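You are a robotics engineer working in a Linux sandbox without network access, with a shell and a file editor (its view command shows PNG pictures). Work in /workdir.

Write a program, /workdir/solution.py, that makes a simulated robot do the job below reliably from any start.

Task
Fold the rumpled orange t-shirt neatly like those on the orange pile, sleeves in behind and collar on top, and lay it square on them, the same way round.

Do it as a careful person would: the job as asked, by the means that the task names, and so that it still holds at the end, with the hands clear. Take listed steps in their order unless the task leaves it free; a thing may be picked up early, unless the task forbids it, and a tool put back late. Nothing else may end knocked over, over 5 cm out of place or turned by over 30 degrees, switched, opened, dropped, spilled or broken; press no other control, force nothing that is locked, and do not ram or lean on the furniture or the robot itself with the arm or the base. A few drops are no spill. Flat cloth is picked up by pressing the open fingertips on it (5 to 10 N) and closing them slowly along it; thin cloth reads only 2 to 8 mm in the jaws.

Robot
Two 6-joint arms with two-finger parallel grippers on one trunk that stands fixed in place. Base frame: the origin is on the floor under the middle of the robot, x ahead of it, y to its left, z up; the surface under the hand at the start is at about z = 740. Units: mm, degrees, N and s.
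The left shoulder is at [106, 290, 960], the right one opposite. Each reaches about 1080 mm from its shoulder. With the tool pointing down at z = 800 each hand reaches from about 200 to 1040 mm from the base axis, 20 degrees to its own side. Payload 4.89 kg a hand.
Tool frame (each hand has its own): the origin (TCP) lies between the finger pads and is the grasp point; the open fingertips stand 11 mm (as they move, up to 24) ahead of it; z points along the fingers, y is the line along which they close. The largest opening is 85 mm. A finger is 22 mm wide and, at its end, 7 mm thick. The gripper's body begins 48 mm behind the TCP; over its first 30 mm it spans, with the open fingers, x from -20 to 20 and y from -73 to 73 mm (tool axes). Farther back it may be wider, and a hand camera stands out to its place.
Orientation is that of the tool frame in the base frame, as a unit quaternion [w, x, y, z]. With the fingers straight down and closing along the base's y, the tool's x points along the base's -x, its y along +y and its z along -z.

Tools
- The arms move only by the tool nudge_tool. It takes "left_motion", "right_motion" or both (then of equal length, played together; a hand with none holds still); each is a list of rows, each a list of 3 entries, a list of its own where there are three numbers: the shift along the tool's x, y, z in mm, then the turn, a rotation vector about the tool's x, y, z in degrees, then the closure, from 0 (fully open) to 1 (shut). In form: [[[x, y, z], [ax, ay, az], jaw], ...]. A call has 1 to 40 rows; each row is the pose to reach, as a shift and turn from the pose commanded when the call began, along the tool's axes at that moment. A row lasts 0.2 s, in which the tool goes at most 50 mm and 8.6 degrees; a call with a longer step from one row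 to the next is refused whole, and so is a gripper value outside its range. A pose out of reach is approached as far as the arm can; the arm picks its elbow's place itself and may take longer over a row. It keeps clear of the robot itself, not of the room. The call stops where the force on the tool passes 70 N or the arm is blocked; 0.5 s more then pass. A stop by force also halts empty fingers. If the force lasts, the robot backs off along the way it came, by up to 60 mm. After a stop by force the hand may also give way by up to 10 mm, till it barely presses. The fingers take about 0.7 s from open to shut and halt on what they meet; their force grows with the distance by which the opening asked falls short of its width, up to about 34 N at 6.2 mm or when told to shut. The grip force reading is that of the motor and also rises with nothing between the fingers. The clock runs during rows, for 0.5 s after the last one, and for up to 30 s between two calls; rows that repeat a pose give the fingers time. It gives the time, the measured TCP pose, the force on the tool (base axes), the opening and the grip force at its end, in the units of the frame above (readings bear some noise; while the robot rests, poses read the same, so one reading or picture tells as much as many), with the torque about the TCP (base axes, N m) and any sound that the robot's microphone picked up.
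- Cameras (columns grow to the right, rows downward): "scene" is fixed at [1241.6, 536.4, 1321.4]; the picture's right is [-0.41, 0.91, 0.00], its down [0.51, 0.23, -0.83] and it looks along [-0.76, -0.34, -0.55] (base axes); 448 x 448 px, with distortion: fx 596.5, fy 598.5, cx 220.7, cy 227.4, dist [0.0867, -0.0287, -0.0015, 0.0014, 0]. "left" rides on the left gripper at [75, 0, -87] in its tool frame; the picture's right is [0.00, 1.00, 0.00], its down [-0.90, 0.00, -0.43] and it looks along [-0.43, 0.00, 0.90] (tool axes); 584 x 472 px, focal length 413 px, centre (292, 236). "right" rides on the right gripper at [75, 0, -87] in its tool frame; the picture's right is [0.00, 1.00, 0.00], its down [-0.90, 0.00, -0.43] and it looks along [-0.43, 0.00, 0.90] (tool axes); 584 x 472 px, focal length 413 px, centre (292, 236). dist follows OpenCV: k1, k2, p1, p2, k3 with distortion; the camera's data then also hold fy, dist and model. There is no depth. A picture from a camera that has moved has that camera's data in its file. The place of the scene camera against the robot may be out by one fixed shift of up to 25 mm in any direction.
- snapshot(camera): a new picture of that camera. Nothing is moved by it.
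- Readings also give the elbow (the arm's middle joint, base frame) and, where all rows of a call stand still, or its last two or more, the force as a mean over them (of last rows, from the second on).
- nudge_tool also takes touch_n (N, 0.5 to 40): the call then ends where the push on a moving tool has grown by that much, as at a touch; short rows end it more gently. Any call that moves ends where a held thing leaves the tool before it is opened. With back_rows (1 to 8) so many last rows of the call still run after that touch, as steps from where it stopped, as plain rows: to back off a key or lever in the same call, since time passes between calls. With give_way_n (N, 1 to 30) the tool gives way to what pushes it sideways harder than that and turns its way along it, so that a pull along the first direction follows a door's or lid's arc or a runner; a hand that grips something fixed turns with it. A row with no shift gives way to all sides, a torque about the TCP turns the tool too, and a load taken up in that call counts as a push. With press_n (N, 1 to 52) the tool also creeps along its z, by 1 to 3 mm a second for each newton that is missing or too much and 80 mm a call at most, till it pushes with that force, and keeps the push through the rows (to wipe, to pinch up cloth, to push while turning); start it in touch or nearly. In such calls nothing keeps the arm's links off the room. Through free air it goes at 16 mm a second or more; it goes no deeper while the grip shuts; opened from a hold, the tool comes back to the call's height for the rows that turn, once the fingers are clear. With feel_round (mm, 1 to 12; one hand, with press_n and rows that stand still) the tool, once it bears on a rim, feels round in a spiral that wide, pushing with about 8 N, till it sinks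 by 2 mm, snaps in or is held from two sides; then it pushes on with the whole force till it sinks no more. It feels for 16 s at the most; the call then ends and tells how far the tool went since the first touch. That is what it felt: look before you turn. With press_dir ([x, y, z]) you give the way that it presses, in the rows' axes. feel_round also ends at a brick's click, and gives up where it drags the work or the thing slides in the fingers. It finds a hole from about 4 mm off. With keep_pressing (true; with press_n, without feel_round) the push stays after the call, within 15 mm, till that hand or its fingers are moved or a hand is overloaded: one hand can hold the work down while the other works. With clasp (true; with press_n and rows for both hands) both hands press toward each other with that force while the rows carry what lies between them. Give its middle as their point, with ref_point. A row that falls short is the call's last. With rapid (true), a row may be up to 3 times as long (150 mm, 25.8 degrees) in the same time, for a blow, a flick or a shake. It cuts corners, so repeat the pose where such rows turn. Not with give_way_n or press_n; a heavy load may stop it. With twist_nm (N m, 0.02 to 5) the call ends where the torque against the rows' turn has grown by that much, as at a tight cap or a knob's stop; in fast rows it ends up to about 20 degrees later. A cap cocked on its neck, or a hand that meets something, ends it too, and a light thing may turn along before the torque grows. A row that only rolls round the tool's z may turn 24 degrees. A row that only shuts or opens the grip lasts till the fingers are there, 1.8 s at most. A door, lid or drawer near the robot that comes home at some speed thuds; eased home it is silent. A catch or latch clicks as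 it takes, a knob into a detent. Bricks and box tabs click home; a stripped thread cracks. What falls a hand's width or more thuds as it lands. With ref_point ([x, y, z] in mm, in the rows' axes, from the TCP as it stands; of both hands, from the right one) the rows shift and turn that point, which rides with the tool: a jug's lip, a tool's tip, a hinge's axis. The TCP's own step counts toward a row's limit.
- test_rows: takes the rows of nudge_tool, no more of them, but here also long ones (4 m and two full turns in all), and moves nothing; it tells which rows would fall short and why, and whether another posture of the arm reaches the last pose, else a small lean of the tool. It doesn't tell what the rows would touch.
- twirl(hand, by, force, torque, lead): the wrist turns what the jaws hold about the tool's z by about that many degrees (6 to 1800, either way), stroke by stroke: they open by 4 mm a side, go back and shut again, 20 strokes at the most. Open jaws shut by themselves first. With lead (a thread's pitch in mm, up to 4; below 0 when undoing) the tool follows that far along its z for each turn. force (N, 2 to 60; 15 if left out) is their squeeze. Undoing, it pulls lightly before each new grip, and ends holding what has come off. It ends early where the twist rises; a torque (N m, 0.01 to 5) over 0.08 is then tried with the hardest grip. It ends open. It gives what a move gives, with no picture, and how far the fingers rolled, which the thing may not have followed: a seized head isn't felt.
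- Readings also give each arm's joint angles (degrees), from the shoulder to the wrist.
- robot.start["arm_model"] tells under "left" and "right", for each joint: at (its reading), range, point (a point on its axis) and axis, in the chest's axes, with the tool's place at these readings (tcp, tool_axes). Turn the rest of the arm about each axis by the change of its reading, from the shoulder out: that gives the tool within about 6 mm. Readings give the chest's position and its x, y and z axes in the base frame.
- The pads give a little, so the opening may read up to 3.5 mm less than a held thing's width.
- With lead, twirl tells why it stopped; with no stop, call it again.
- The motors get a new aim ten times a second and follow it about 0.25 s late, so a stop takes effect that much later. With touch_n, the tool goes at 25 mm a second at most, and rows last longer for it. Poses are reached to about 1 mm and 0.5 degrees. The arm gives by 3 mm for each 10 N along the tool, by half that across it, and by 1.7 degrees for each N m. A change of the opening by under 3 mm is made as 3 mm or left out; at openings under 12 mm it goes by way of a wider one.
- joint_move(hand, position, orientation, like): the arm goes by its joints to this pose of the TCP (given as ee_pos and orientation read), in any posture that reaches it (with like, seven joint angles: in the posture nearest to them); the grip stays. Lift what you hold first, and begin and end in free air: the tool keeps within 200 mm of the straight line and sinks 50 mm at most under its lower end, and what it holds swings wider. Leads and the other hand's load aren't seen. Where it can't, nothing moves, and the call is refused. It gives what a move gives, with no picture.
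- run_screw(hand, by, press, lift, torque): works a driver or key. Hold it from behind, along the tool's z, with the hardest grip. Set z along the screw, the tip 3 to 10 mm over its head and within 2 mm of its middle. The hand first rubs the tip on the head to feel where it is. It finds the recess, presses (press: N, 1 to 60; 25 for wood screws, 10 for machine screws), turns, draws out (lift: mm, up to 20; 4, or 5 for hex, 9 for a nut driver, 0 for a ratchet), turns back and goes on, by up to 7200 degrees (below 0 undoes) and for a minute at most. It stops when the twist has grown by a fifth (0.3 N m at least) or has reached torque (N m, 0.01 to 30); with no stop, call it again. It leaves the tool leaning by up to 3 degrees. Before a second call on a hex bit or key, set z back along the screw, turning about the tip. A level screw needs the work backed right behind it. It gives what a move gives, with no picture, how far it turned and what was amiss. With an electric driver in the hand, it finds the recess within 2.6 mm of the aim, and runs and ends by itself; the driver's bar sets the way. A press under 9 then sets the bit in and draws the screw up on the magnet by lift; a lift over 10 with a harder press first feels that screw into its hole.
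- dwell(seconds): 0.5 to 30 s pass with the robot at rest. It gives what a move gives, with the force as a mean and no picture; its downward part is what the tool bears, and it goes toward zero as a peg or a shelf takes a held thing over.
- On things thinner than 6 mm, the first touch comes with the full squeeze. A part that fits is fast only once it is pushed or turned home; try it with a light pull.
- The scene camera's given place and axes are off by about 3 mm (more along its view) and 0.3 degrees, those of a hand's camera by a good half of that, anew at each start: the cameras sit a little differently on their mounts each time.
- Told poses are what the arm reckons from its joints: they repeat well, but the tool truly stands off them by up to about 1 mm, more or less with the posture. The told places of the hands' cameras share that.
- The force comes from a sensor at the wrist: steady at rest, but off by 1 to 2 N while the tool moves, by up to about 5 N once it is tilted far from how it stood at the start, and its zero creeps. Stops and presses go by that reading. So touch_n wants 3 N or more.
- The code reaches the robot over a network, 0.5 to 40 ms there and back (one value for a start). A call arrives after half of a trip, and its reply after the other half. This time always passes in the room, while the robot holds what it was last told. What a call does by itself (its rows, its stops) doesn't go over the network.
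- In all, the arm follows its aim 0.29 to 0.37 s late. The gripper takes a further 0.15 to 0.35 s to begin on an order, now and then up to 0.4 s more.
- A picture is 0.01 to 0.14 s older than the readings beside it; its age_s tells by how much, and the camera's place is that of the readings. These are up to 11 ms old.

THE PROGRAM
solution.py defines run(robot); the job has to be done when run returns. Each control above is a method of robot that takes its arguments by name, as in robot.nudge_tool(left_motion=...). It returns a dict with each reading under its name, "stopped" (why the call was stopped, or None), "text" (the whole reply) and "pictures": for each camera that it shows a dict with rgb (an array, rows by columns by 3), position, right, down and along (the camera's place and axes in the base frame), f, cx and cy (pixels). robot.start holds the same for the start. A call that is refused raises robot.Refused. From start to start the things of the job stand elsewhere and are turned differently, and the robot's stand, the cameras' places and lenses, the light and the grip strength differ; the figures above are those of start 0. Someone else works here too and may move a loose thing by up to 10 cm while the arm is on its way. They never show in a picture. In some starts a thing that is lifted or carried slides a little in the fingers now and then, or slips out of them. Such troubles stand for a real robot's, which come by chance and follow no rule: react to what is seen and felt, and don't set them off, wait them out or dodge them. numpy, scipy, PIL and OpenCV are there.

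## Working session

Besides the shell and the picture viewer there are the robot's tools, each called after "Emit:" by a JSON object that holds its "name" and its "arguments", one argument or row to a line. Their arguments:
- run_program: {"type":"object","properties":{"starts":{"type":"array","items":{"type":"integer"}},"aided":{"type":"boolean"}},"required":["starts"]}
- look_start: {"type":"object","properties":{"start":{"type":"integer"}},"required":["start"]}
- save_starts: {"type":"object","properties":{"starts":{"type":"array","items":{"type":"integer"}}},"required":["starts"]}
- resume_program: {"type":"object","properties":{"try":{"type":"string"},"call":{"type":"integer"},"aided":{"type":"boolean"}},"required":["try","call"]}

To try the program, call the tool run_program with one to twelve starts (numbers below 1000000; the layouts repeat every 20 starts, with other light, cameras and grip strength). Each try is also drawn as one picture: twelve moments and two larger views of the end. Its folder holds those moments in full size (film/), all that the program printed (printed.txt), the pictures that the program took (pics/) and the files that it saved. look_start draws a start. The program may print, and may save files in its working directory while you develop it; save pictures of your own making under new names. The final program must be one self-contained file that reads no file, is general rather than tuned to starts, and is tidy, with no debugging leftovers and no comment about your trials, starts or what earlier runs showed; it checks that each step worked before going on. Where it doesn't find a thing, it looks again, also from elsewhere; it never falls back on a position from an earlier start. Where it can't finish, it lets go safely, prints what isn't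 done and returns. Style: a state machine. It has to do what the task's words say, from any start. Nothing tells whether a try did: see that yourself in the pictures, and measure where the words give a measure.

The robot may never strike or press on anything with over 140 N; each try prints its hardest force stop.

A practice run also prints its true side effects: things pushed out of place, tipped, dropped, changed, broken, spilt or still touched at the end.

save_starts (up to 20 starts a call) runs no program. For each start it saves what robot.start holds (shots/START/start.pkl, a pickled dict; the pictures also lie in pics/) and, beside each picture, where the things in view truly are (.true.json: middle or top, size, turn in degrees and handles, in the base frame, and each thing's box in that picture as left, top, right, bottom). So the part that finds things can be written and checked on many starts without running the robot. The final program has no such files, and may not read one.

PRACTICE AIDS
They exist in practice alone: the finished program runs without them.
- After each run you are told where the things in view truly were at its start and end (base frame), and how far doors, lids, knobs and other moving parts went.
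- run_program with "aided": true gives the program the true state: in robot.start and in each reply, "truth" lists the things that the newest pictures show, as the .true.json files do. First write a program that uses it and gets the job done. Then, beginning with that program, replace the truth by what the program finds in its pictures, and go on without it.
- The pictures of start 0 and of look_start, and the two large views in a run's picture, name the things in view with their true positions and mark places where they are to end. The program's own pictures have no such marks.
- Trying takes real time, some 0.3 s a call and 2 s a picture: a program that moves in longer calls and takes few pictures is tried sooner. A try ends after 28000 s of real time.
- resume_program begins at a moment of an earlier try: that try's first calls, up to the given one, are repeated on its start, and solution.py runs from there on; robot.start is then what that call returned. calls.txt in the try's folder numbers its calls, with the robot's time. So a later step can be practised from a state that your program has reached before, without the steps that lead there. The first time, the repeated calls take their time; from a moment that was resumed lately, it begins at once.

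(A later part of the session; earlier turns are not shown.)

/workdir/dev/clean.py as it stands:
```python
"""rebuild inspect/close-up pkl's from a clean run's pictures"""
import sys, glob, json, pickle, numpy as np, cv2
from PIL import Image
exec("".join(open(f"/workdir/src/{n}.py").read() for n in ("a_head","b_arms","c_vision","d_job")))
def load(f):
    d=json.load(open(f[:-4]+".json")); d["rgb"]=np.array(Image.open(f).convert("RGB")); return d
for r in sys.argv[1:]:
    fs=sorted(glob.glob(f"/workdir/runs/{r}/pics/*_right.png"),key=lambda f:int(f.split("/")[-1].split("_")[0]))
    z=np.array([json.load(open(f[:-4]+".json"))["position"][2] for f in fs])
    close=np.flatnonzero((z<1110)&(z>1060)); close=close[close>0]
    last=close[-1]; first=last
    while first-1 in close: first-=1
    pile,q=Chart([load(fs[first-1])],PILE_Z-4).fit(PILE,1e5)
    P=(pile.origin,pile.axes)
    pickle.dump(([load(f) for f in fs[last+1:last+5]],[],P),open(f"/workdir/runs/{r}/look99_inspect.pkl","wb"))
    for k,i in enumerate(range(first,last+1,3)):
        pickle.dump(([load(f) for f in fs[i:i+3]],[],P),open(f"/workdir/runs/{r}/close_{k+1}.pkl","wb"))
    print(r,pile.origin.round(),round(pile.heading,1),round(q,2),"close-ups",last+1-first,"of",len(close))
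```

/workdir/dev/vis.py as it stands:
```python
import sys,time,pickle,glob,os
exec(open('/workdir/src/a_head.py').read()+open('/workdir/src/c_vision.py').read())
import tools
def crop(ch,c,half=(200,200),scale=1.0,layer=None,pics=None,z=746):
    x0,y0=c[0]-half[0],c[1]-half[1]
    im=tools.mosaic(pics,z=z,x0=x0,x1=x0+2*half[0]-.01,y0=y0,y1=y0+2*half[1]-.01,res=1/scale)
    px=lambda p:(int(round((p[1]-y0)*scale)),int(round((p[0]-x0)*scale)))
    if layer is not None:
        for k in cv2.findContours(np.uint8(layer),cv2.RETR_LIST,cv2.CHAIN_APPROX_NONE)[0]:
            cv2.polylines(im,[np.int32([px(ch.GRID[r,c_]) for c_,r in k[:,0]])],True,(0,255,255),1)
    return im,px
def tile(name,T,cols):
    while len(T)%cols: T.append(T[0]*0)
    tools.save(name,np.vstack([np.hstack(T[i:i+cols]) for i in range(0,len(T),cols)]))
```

Emit:
{"name": "run_program", "arguments": {
  "starts": [3001,3003,3005,3007,3010,3016,3018,3019,3002,3011,3014,3017]
}}

```text
start 3001: the program ran to its end; ended at 194 s after 114 calls; force stops 0; side effects: none; picture: runs/055_start3001/film.png
truly, at the start (base frame, mm): orange t-shirt middle [665.0, 48.0, 781.0], its own corners (two of the hem, then the upper outer ends) [[544.0, 124.0, 742.0], [669.0, 66.0, 741.0], [562.0, -5.0, 743.0], [617.0, 142.0, 741.0]], the middle of its top edge [798.0, 5.0, 749.0], 13% lying open; folded orange t-shirt middle [827.0, -229.0, 769.0], turned -93.0 degrees; folded orange t-shirt middle [844.0, -242.0, 749.0], turned -96.0 degrees
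truly, at the end (base frame, mm): orange t-shirt middle [808.0, -226.0, 790.0], its own corners (two of the hem, then the upper outer ends) [[955.0, -206.0, 784.0], [945.0, -307.0, 781.0], [847.0, -179.0, 780.0], [870.0, -266.0, 784.0]], the middle of its top edge [987.0, -246.0, 781.0], 29% lying open; folded orange t-shirt middle [827.0, -229.0, 769.0], turned -93.0 degrees; folded orange t-shirt middle [844.0, -242.0, 749.0], turned -96.0 degrees
The shirt lies folded on the pile.

start 3003: the program ran to its end; ended at 217 s after 131 calls; force stops 0; side effects: none; picture: runs/055_start3003/film.png
truly, at the start (base frame, mm): orange t-shirt middle [630.0, -117.0, 781.0], its own corners (two of the hem, then the upper outer ends) [[490.0, -87.0, 742.0], [628.0, -99.0, 741.0], [552.0, -202.0, 743.0], [553.0, -45.0, 741.0]], the middle of its top edge [770.0, -112.0, 749.0], 13% lying open; folded orange t-shirt middle [567.0, -387.0, 769.0], turned -79.0 degrees; folded orange t-shirt middle [583.0, -384.0, 749.0], turned -82.0 degrees
truly, at the end (base frame, mm): orange t-shirt middle [547.0, -397.0, 790.0], its own corners (two of the hem, then the upper outer ends) [[678.0, -321.0, 781.0], [684.0, -403.0, 780.0], [593.0, -331.0, 780.0], [595.0, -407.0, 786.0]], the middle of its top edge [733.0, -371.0, 781.0], 30% lying open
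The shirt lies folded on the pile.

start 3005: the program ran to its end; ended at 166 s after 99 calls; force stops 0; side effects: none; picture: runs/055_start3005/film.png
truly, at the start (base frame, mm): orange t-shirt middle [705.0, 142.0, 781.0], its own corners (two of the hem, then the upper outer ends) [[585.0, 221.0, 742.0], [710.0, 160.0, 741.0], [601.0, 91.0, 743.0], [659.0, 237.0, 741.0]], the middle of its top edge [837.0, 96.0, 749.0], 13% lying open; folded orange t-shirt middle [763.0, -268.0, 769.0], turned -81.0 degrees; folded orange t-shirt middle [779.0, -264.0, 749.0], turned -84.0 degrees
truly, at the end (base frame, mm): orange t-shirt middle [749.0, -271.0, 792.0], its own corners (two of the hem, then the upper outer ends) [[886.0, -204.0, 781.0], [893.0, -293.0, 781.0], [796.0, -255.0, 780.0], [795.0, -249.0, 800.0]], the middle of its top edge [925.0, -245.0, 781.0], 29% lying open; folded orange t-shirt middle [763.0, -268.0, 769.0], turned -81.0 degrees; folded orange t-shirt middle [779.0, -264.0, 749.0], turned -84.0 degrees
The shirt lies folded on the pile.

start 3007: the program ran to its end; ended at 164 s after 99 calls; force stops 0; side effects: none; picture: runs/055_start3007/film.png
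truly, at the start (base frame, mm): orange t-shirt middle [751.0, -55.0, 781.0], its own corners (two of the hem, then the upper outer ends) [[619.0, -2.0, 742.0], [753.0, -36.0, 741.0], [660.0, -126.0, 743.0], [688.0, 29.0, 741.0]], the middle of its top edge [890.0, -73.0, 749.0], 13% lying open; folded orange t-shirt middle [700.0, -374.0, 769.0], turned -106.0 degrees; folded orange t-shirt middle [712.0, -377.0, 749.0], turned -109.0 degrees
truly, at the end (base frame, mm): orange t-shirt middle [688.0, -370.0, 790.0], its own corners (two of the hem, then the upper outer ends) [[850.0, -365.0, 781.0], [810.0, -454.0, 781.0], [748.0, -350.0, 780.0], [709.0, -407.0, 787.0]], the middle of its top edge [861.0, -420.0, 781.0], 29% lying open
The shirt lies folded on the pile.

start 3010: the program ran to its end; ended at 223 s after 130 calls; force stops 0; side effects: none; picture: runs/055_start3010/film.png
truly, at the start (base frame, mm): orange t-shirt middle [549.0, -15.0, 781.0], its own corners (two of the hem, then the upper outer ends) [[433.0, 67.0, 742.0], [555.0, 2.0, 741.0], [444.0, -63.0, 743.0], [507.0, 81.0, 741.0]], the middle of its top edge [680.0, -67.0, 749.0], 13% lying open; folded orange t-shirt middle [701.0, -354.0, 769.0], turned -107.0 degrees; folded orange t-shirt middle [713.0, -357.0, 749.0], turned -110.0 degrees
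truly, at the end (base frame, mm): orange t-shirt middle [683.0, -347.0, 791.0], its own corners (two of the hem, then the upper outer ends) [[836.0, -371.0, 781.0], [800.0, -429.0, 781.0], [740.0, -308.0, 780.0], [735.0, -362.0, 784.0]], the middle of its top edge [855.0, -405.0, 781.0], 29% lying open; folded orange t-shirt middle [701.0, -354.0, 769.0], turned -107.0 degrees
The shirt lies folded on the pile.

start 3016: the program ran to its end; ended at 223 s after 133 calls; force stops 0; side effects: none; picture: runs/055_start3016/film.png
truly, at the start (base frame, mm): orange t-shirt middle [751.0, 0.0, 781.0], its own corners (two of the hem, then the upper outer ends) [[610.0, 17.0, 742.0], [748.0, 18.0, 741.0], [682.0, -92.0, 743.0], [668.0, 64.0, 741.0]], the middle of its top edge [891.0, 18.0, 749.0], 13% lying open; folded orange t-shirt middle [794.0, -483.0, 769.0], turned -91.0 degrees
truly, at the end (base frame, mm): orange t-shirt middle [772.0, -492.0, 791.0], its own corners (two of the hem, then the upper outer ends) [[924.0, -449.0, 781.0], [905.0, -536.0, 781.0], [810.0, -459.0, 780.0], [824.0, -534.0, 789.0]], the middle of its top edge [954.0, -487.0, 781.0], 28% lying open
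The shirt lies folded on the pile.

start 3018: the program ran to its end; ended at 190 s after 114 calls; force stops 0; side effects: none; picture: runs/055_start3018/film.png
truly, at the start (base frame, mm): orange t-shirt middle [737.0, -140.0, 781.0], its own corners (two of the hem, then the upper outer ends) [[627.0, -50.0, 742.0], [744.0, -123.0, 741.0], [629.0, -180.0, 743.0], [702.0, -42.0, 741.0]], the middle of its top edge [864.0, -200.0, 749.0], 13% lying open; folded orange t-shirt middle [642.0, -439.0, 769.0], turned -105.0 degrees; folded orange t-shirt middle [654.0, -444.0, 749.0], turned -108.0 degrees
truly, at the end (base frame, mm): orange t-shirt middle [621.0, -436.0, 790.0], its own corners (two of the hem, then the upper outer ends) [[812.0, -422.0, 781.0], [745.0, -527.0, 780.0], [661.0, -411.0, 780.0], [652.0, -477.0, 784.0]], the middle of its top edge [792.0, -486.0, 787.0], 29% lying open
The shirt lies folded on the pile.

start 3019: the program ran to its end; ended at 169 s after 100 calls; force stops 0; side effects: none; picture: runs/055_start3019/film.png
truly, at the start (base frame, mm): orange t-shirt middle [719.0, -8.0, 781.0], its own corners (two of the hem, then the upper outer ends) [[600.0, 72.0, 742.0], [724.0, 10.0, 741.0], [615.0, -58.0, 743.0], [674.0, 87.0, 741.0]], the middle of its top edge [851.0, -55.0, 749.0], 13% lying open; folded orange t-shirt middle [711.0, -283.0, 769.0], turned -72.0 degrees; folded orange t-shirt middle [726.0, -286.0, 749.0], turned -75.0 degrees
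truly, at the end (base frame, mm): orange t-shirt middle [688.0, -294.0, 792.0], its own corners (two of the hem, then the upper outer ends) [[829.0, -180.0, 781.0], [826.0, -329.0, 781.0], [731.0, -246.0, 780.0], [747.0, -307.0, 784.0]], the middle of its top edge [855.0, -243.0, 782.0], 28% lying open
The shirt lies folded on the pile.

start 3002: the program ran to its end; ended at 579 s after 314 calls; force stops 1, the hardest at 70 N; side effects: none; picture: runs/055_start3002/film.png
truly, at the start (base frame, mm): orange t-shirt middle [692.0, -400.0, 781.0], its own corners (two of the hem, then the upper outer ends) [[550.0, -415.0, 742.0], [685.0, -383.0, 741.0], [645.0, -505.0, 743.0], [597.0, -355.0, 741.0]], the middle of its top edge [824.0, -351.0, 749.0], 13% lying open; folded orange t-shirt middle [731.0, -763.0, 769.0], turned -102.0 degrees; folded orange t-shirt middle [745.0, -771.0, 749.0], turned -105.0 degrees
truly, at the end (base frame, mm): orange t-shirt middle [706.0, -764.0, 790.0], its own corners (two of the hem, then the upper outer ends) [[892.0, -708.0, 781.0], [835.0, -823.0, 792.0], [751.0, -740.0, 780.0], [734.0, -798.0, 797.0]], the middle of its top edge [876.0, -815.0, 786.0], 29% lying open
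flatten: stopped in row 10 (left hand): the force on the tool passed its limit at 70 N (the readings are from after the stop); the commanded pose is now the measured one
The shirt lies folded on the pile.

start 3011: the program ran to its end; ended at 190 s after 115 calls; force stops 0; side effects: none; picture: runs/055_start3011/film.png
truly, at the start (base frame, mm): orange t-shirt middle [736.0, 112.0, 781.0], its own corners (two of the hem, then the upper outer ends) [[593.0, 108.0, 742.0], [730.0, 130.0, 741.0], [681.0, 11.0, 743.0], [644.0, 163.0, 741.0]], the middle of its top edge [871.0, 151.0, 749.0], 13% lying open; folded orange t-shirt middle [842.0, -295.0, 769.0], turned -103.0 degrees; folded orange t-shirt middle [855.0, -302.0, 749.0], turned -106.0 degrees
truly, at the end (base frame, mm): orange t-shirt middle [824.0, -287.0, 791.0], its own corners (two of the hem, then the upper outer ends) [[998.0, -272.0, 781.0], [955.0, -377.0, 781.0], [897.0, -265.0, 782.0], [863.0, -287.0, 784.0]], the middle of its top edge [991.0, -327.0, 781.0], 29% lying open; folded orange t-shirt middle [842.0, -295.0, 769.0], turned -103.0 degrees; folded orange t-shirt middle [855.0, -302.0, 749.0], turned -106.0 degrees
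The shirt lies folded on the pile.

start 3014: the program ran to its end; ended at 244 s after 134 calls; force stops 0; side effects: none; picture: runs/055_start3014/film.png
truly, at the start (base frame, mm): orange t-shirt middle [669.0, -439.0, 781.0], its own corners (two of the hem, then the upper outer ends) [[543.0, -371.0, 742.0], [672.0, -421.0, 741.0], [570.0, -498.0, 743.0], [615.0, -348.0, 741.0]], the middle of its top edge [805.0, -473.0, 749.0], 13% lying open
truly, at the end (base frame, mm): orange t-shirt middle [631.0, -818.0, 791.0], its own corners (two of the hem, then the upper outer ends) [[766.0, -730.0, 781.0], [771.0, -808.0, 781.0], [644.0, -746.0, 780.0], [688.0, -818.0, 790.0]], the middle of its top edge [809.0, -774.0, 781.0], 29% lying open
The shirt lies folded on the pile.

start 3017: the program ran to its end; ended at 176 s after 100 calls; force stops 0; side effects: none; picture: runs/055_start3017/film.png
truly, at the start (base frame, mm): orange t-shirt middle [628.0, -61.0, 781.0], its own corners (two of the hem, then the upper outer ends) [[521.0, 33.0, 742.0], [636.0, -45.0, 741.0], [519.0, -98.0, 743.0], [596.0, 39.0, 741.0]], the middle of its top edge [753.0, -125.0, 749.0], 13% lying open; folded orange t-shirt middle [545.0, -388.0, 769.0], turned -93.0 degrees; folded orange t-shirt middle [562.0, -400.0, 749.0], turned -96.0 degrees
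truly, at the end (base frame, mm): orange t-shirt middle [528.0, -390.0, 790.0], its own corners (two of the hem, then the upper outer ends) [[693.0, -327.0, 781.0], [673.0, -428.0, 783.0], [575.0, -351.0, 780.0], [567.0, -435.0, 797.0]], the middle of its top edge [707.0, -404.0, 781.0], 28% lying open
The shirt lies folded on the pile.
```

```bash
cd /workdir/dev; R=$(cd ../runs; ls -d 055_*); echo $R; python3 clean.py $R; python3 fin.py f $R; python3 t22.py '055*'; ls -la /workdir/pics/f.png /workdir/pics/t.png
```

```text
055_start3001 055_start3002 055_start3003 055_start3005 055_start3007 055_start3010 055_start3011 055_start3014 055_start3016 055_start3017 055_start3018 055_start3019
055_start3001 [ 826. -231.] -3.1 0.99 close-ups 3 of 3
055_start3002 [ 746. -393.] -12.9 0.99 close-ups 3 of 3
055_start3003 [ 547. -290.] 10.5 0.98 close-ups 3 of 3
055_start3005 [ 761. -268.] 9.0 0.99 close-ups 3 of 3
055_start3007 [ 701. -376.] -16.3 0.99 close-ups 3 of 3
055_start3010 [ 702. -360.] -17.6 0.99 close-ups 6 of 6
055_start3011 [ 843. -298.] -13.3 0.98 close-ups 3 of 3
055_start3014 [ 675. -309.] 17.6 0.99 close-ups 3 of 3
055_start3016 [ 739. -343.] -0.5 0.98 close-ups 3 of 3
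055_start3017 [ 544. -389.] -3.1 0.99 close-ups 3 of 3
055_start3018 [ 640. -444.] -15.6 1.0 close-ups 6 of 6
055_start3019 [ 709. -290.] 17.9 0.96 close-ups 3 of 3
-rw-r--r-- 1 agent agent 3250853 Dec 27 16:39 /workdir/pics/f.png
-rw-r--r-- 1 agent agent 1162798 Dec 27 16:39 /workdir/pics/t.png
```

View /workdir/pics/f.png

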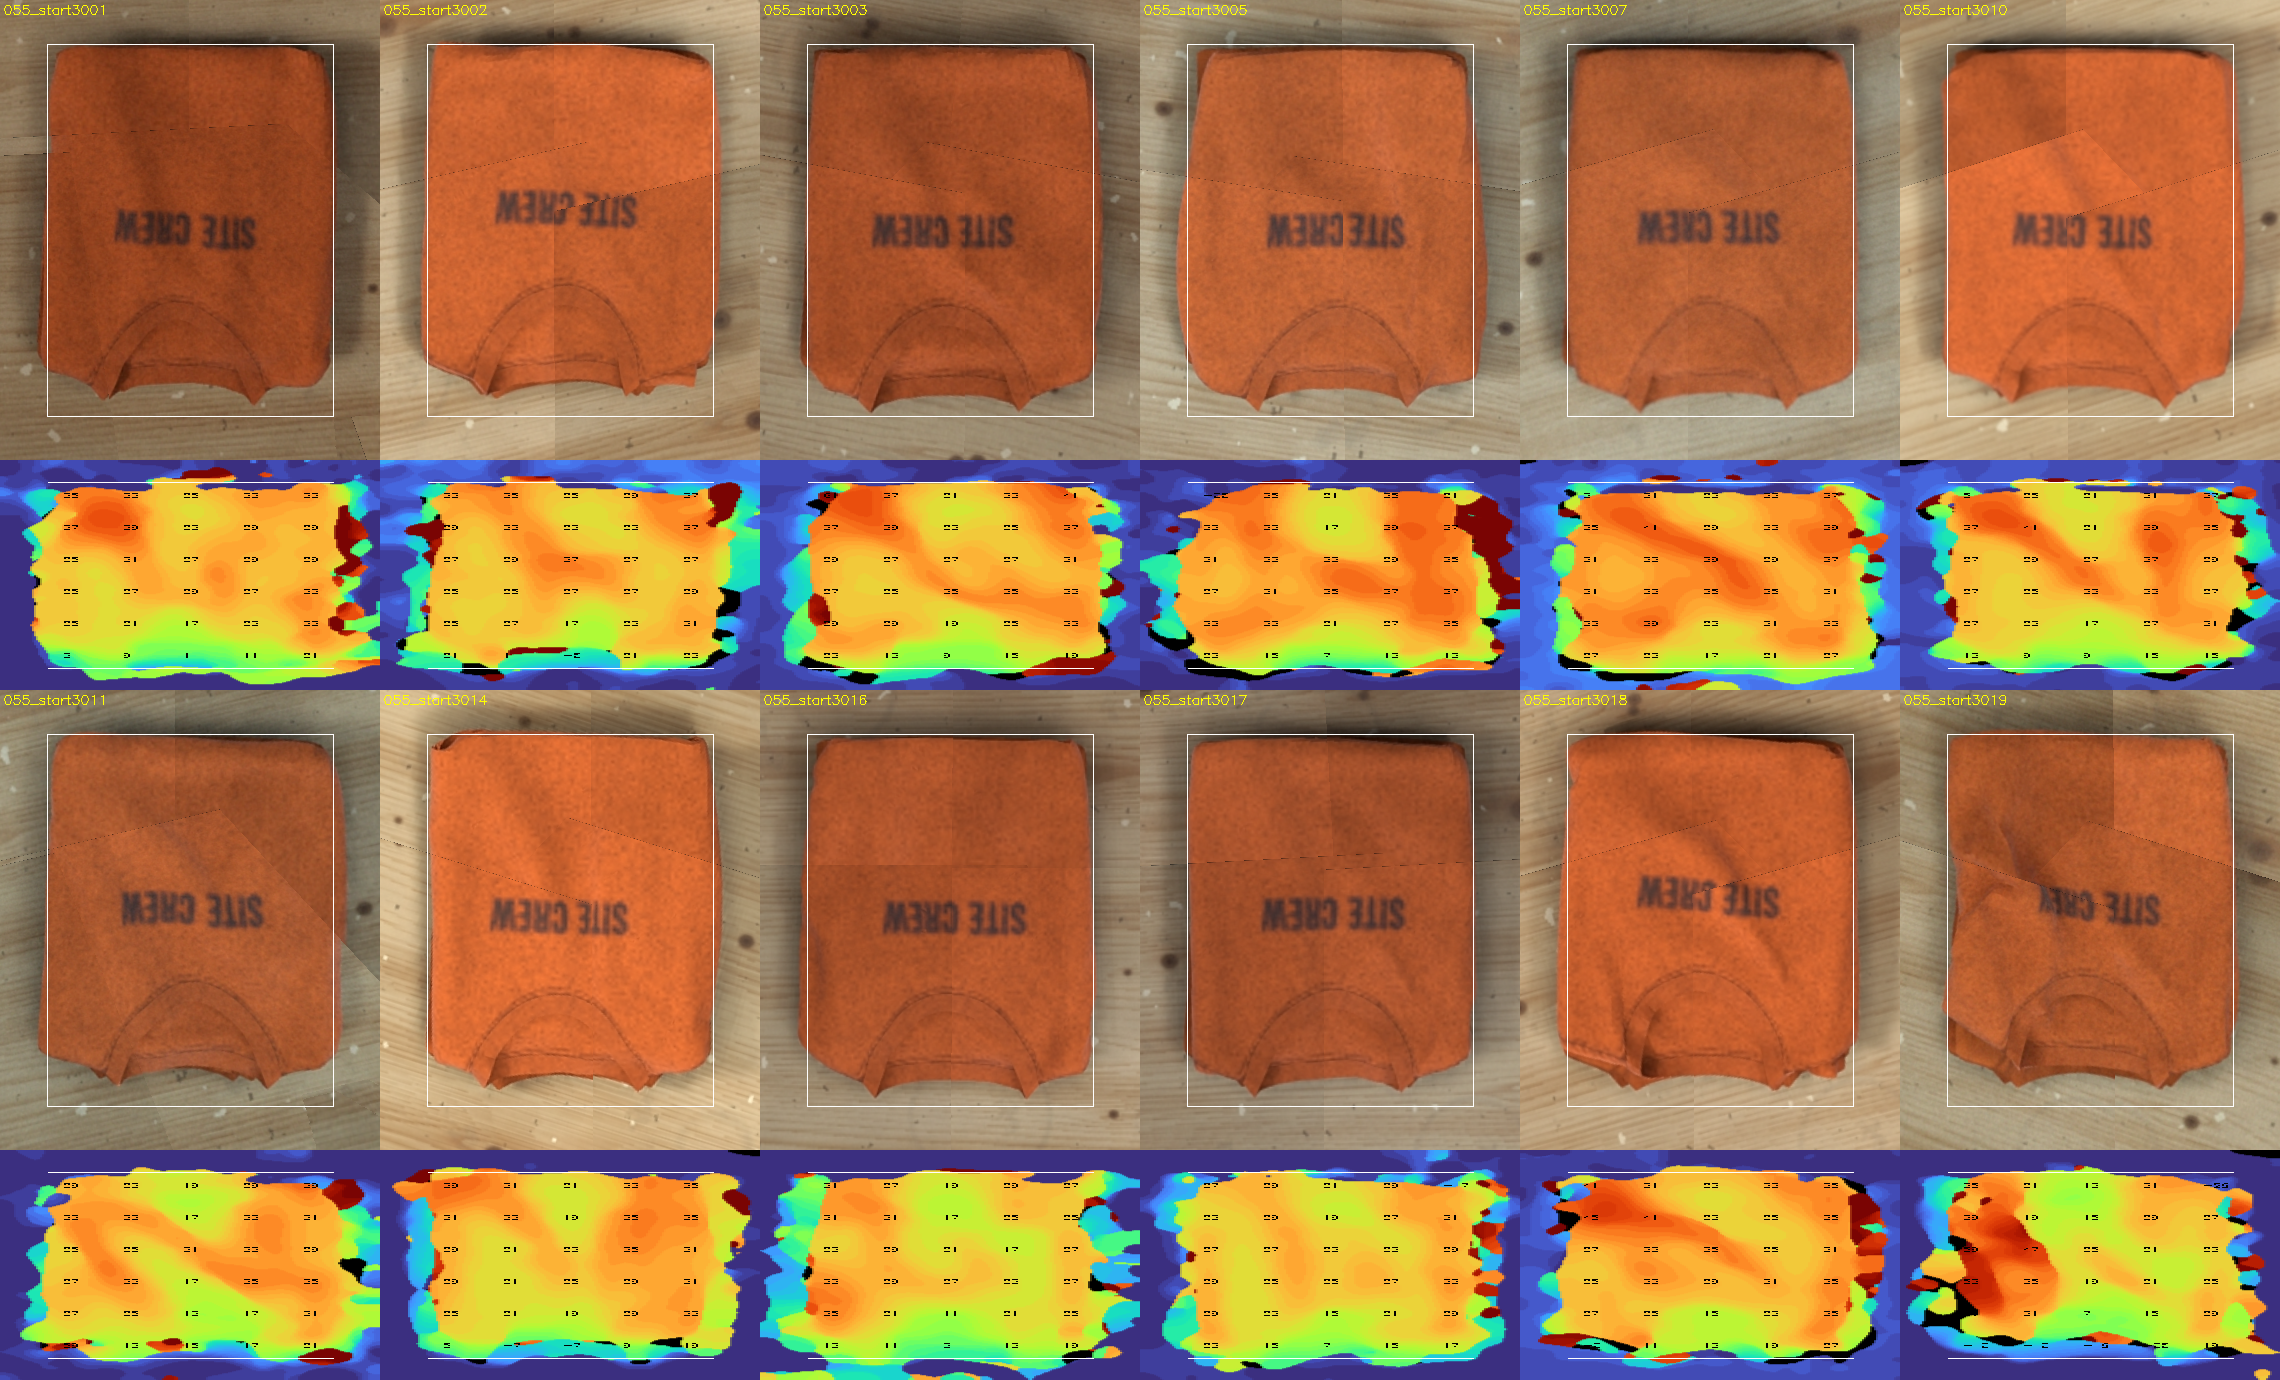

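View /workdir/pics/t.png

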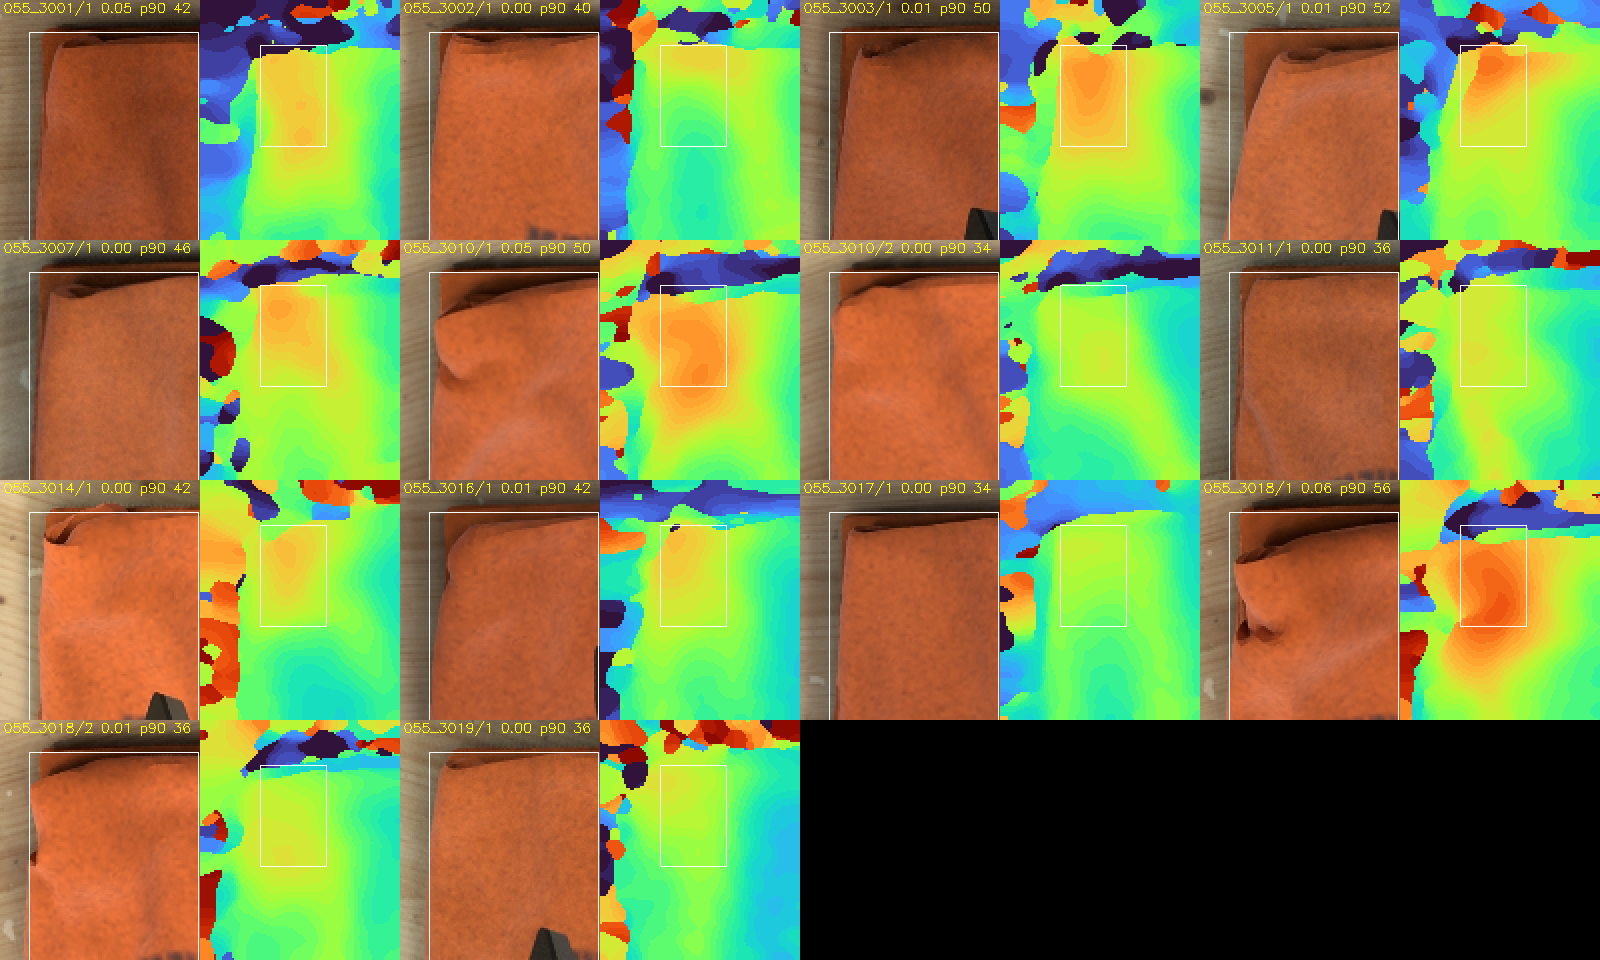

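```bash
cd /workdir/runs; ls 055_start3019 055_start3019/film; cat 055_start3019/printed.txt; echo; cat 055_start3002/printed.txt; echo; cat 055_start3018/printed.txt; ls 055_start3019/pics | wc -l; wc -l 055_start30*/calls.txt
```

```text
055_start3019:
calls.txt
close_1.pkl
film
film.png
look99_inspect.pkl
pics
printed.txt
solution.py

055_start3019/film:
00_0s.png
01_18s.png
02_32s.png
03_50s.png
04_62s.png
05_76s.png
06_88s.png
07_99s.png
08_111s.png
09_135s.png
10_151s.png
11_169s.png
The shirt lies folded on the pile.

flatten: stopped in row 10 (left hand): the force on the tool passed its limit at 70 N (the readings are from after the stop); the commanded pose is now the measured one
The shirt lies folded on the pile.

The shirt lies folded on the pile.
68
  114 055_start3001/calls.txt
  314 055_start3002/calls.txt
  131 055_start3003/calls.txt
   99 055_start3005/calls.txt
   99 055_start3007/calls.txt
  130 055_start3010/calls.txt
  115 055_start3011/calls.txt
  134 055_start3014/calls.txt
  133 055_start3016/calls.txt
  100 055_start3017/calls.txt
  114 055_start3018/calls.txt
  100 055_start3019/calls.txt
 1583 total
```

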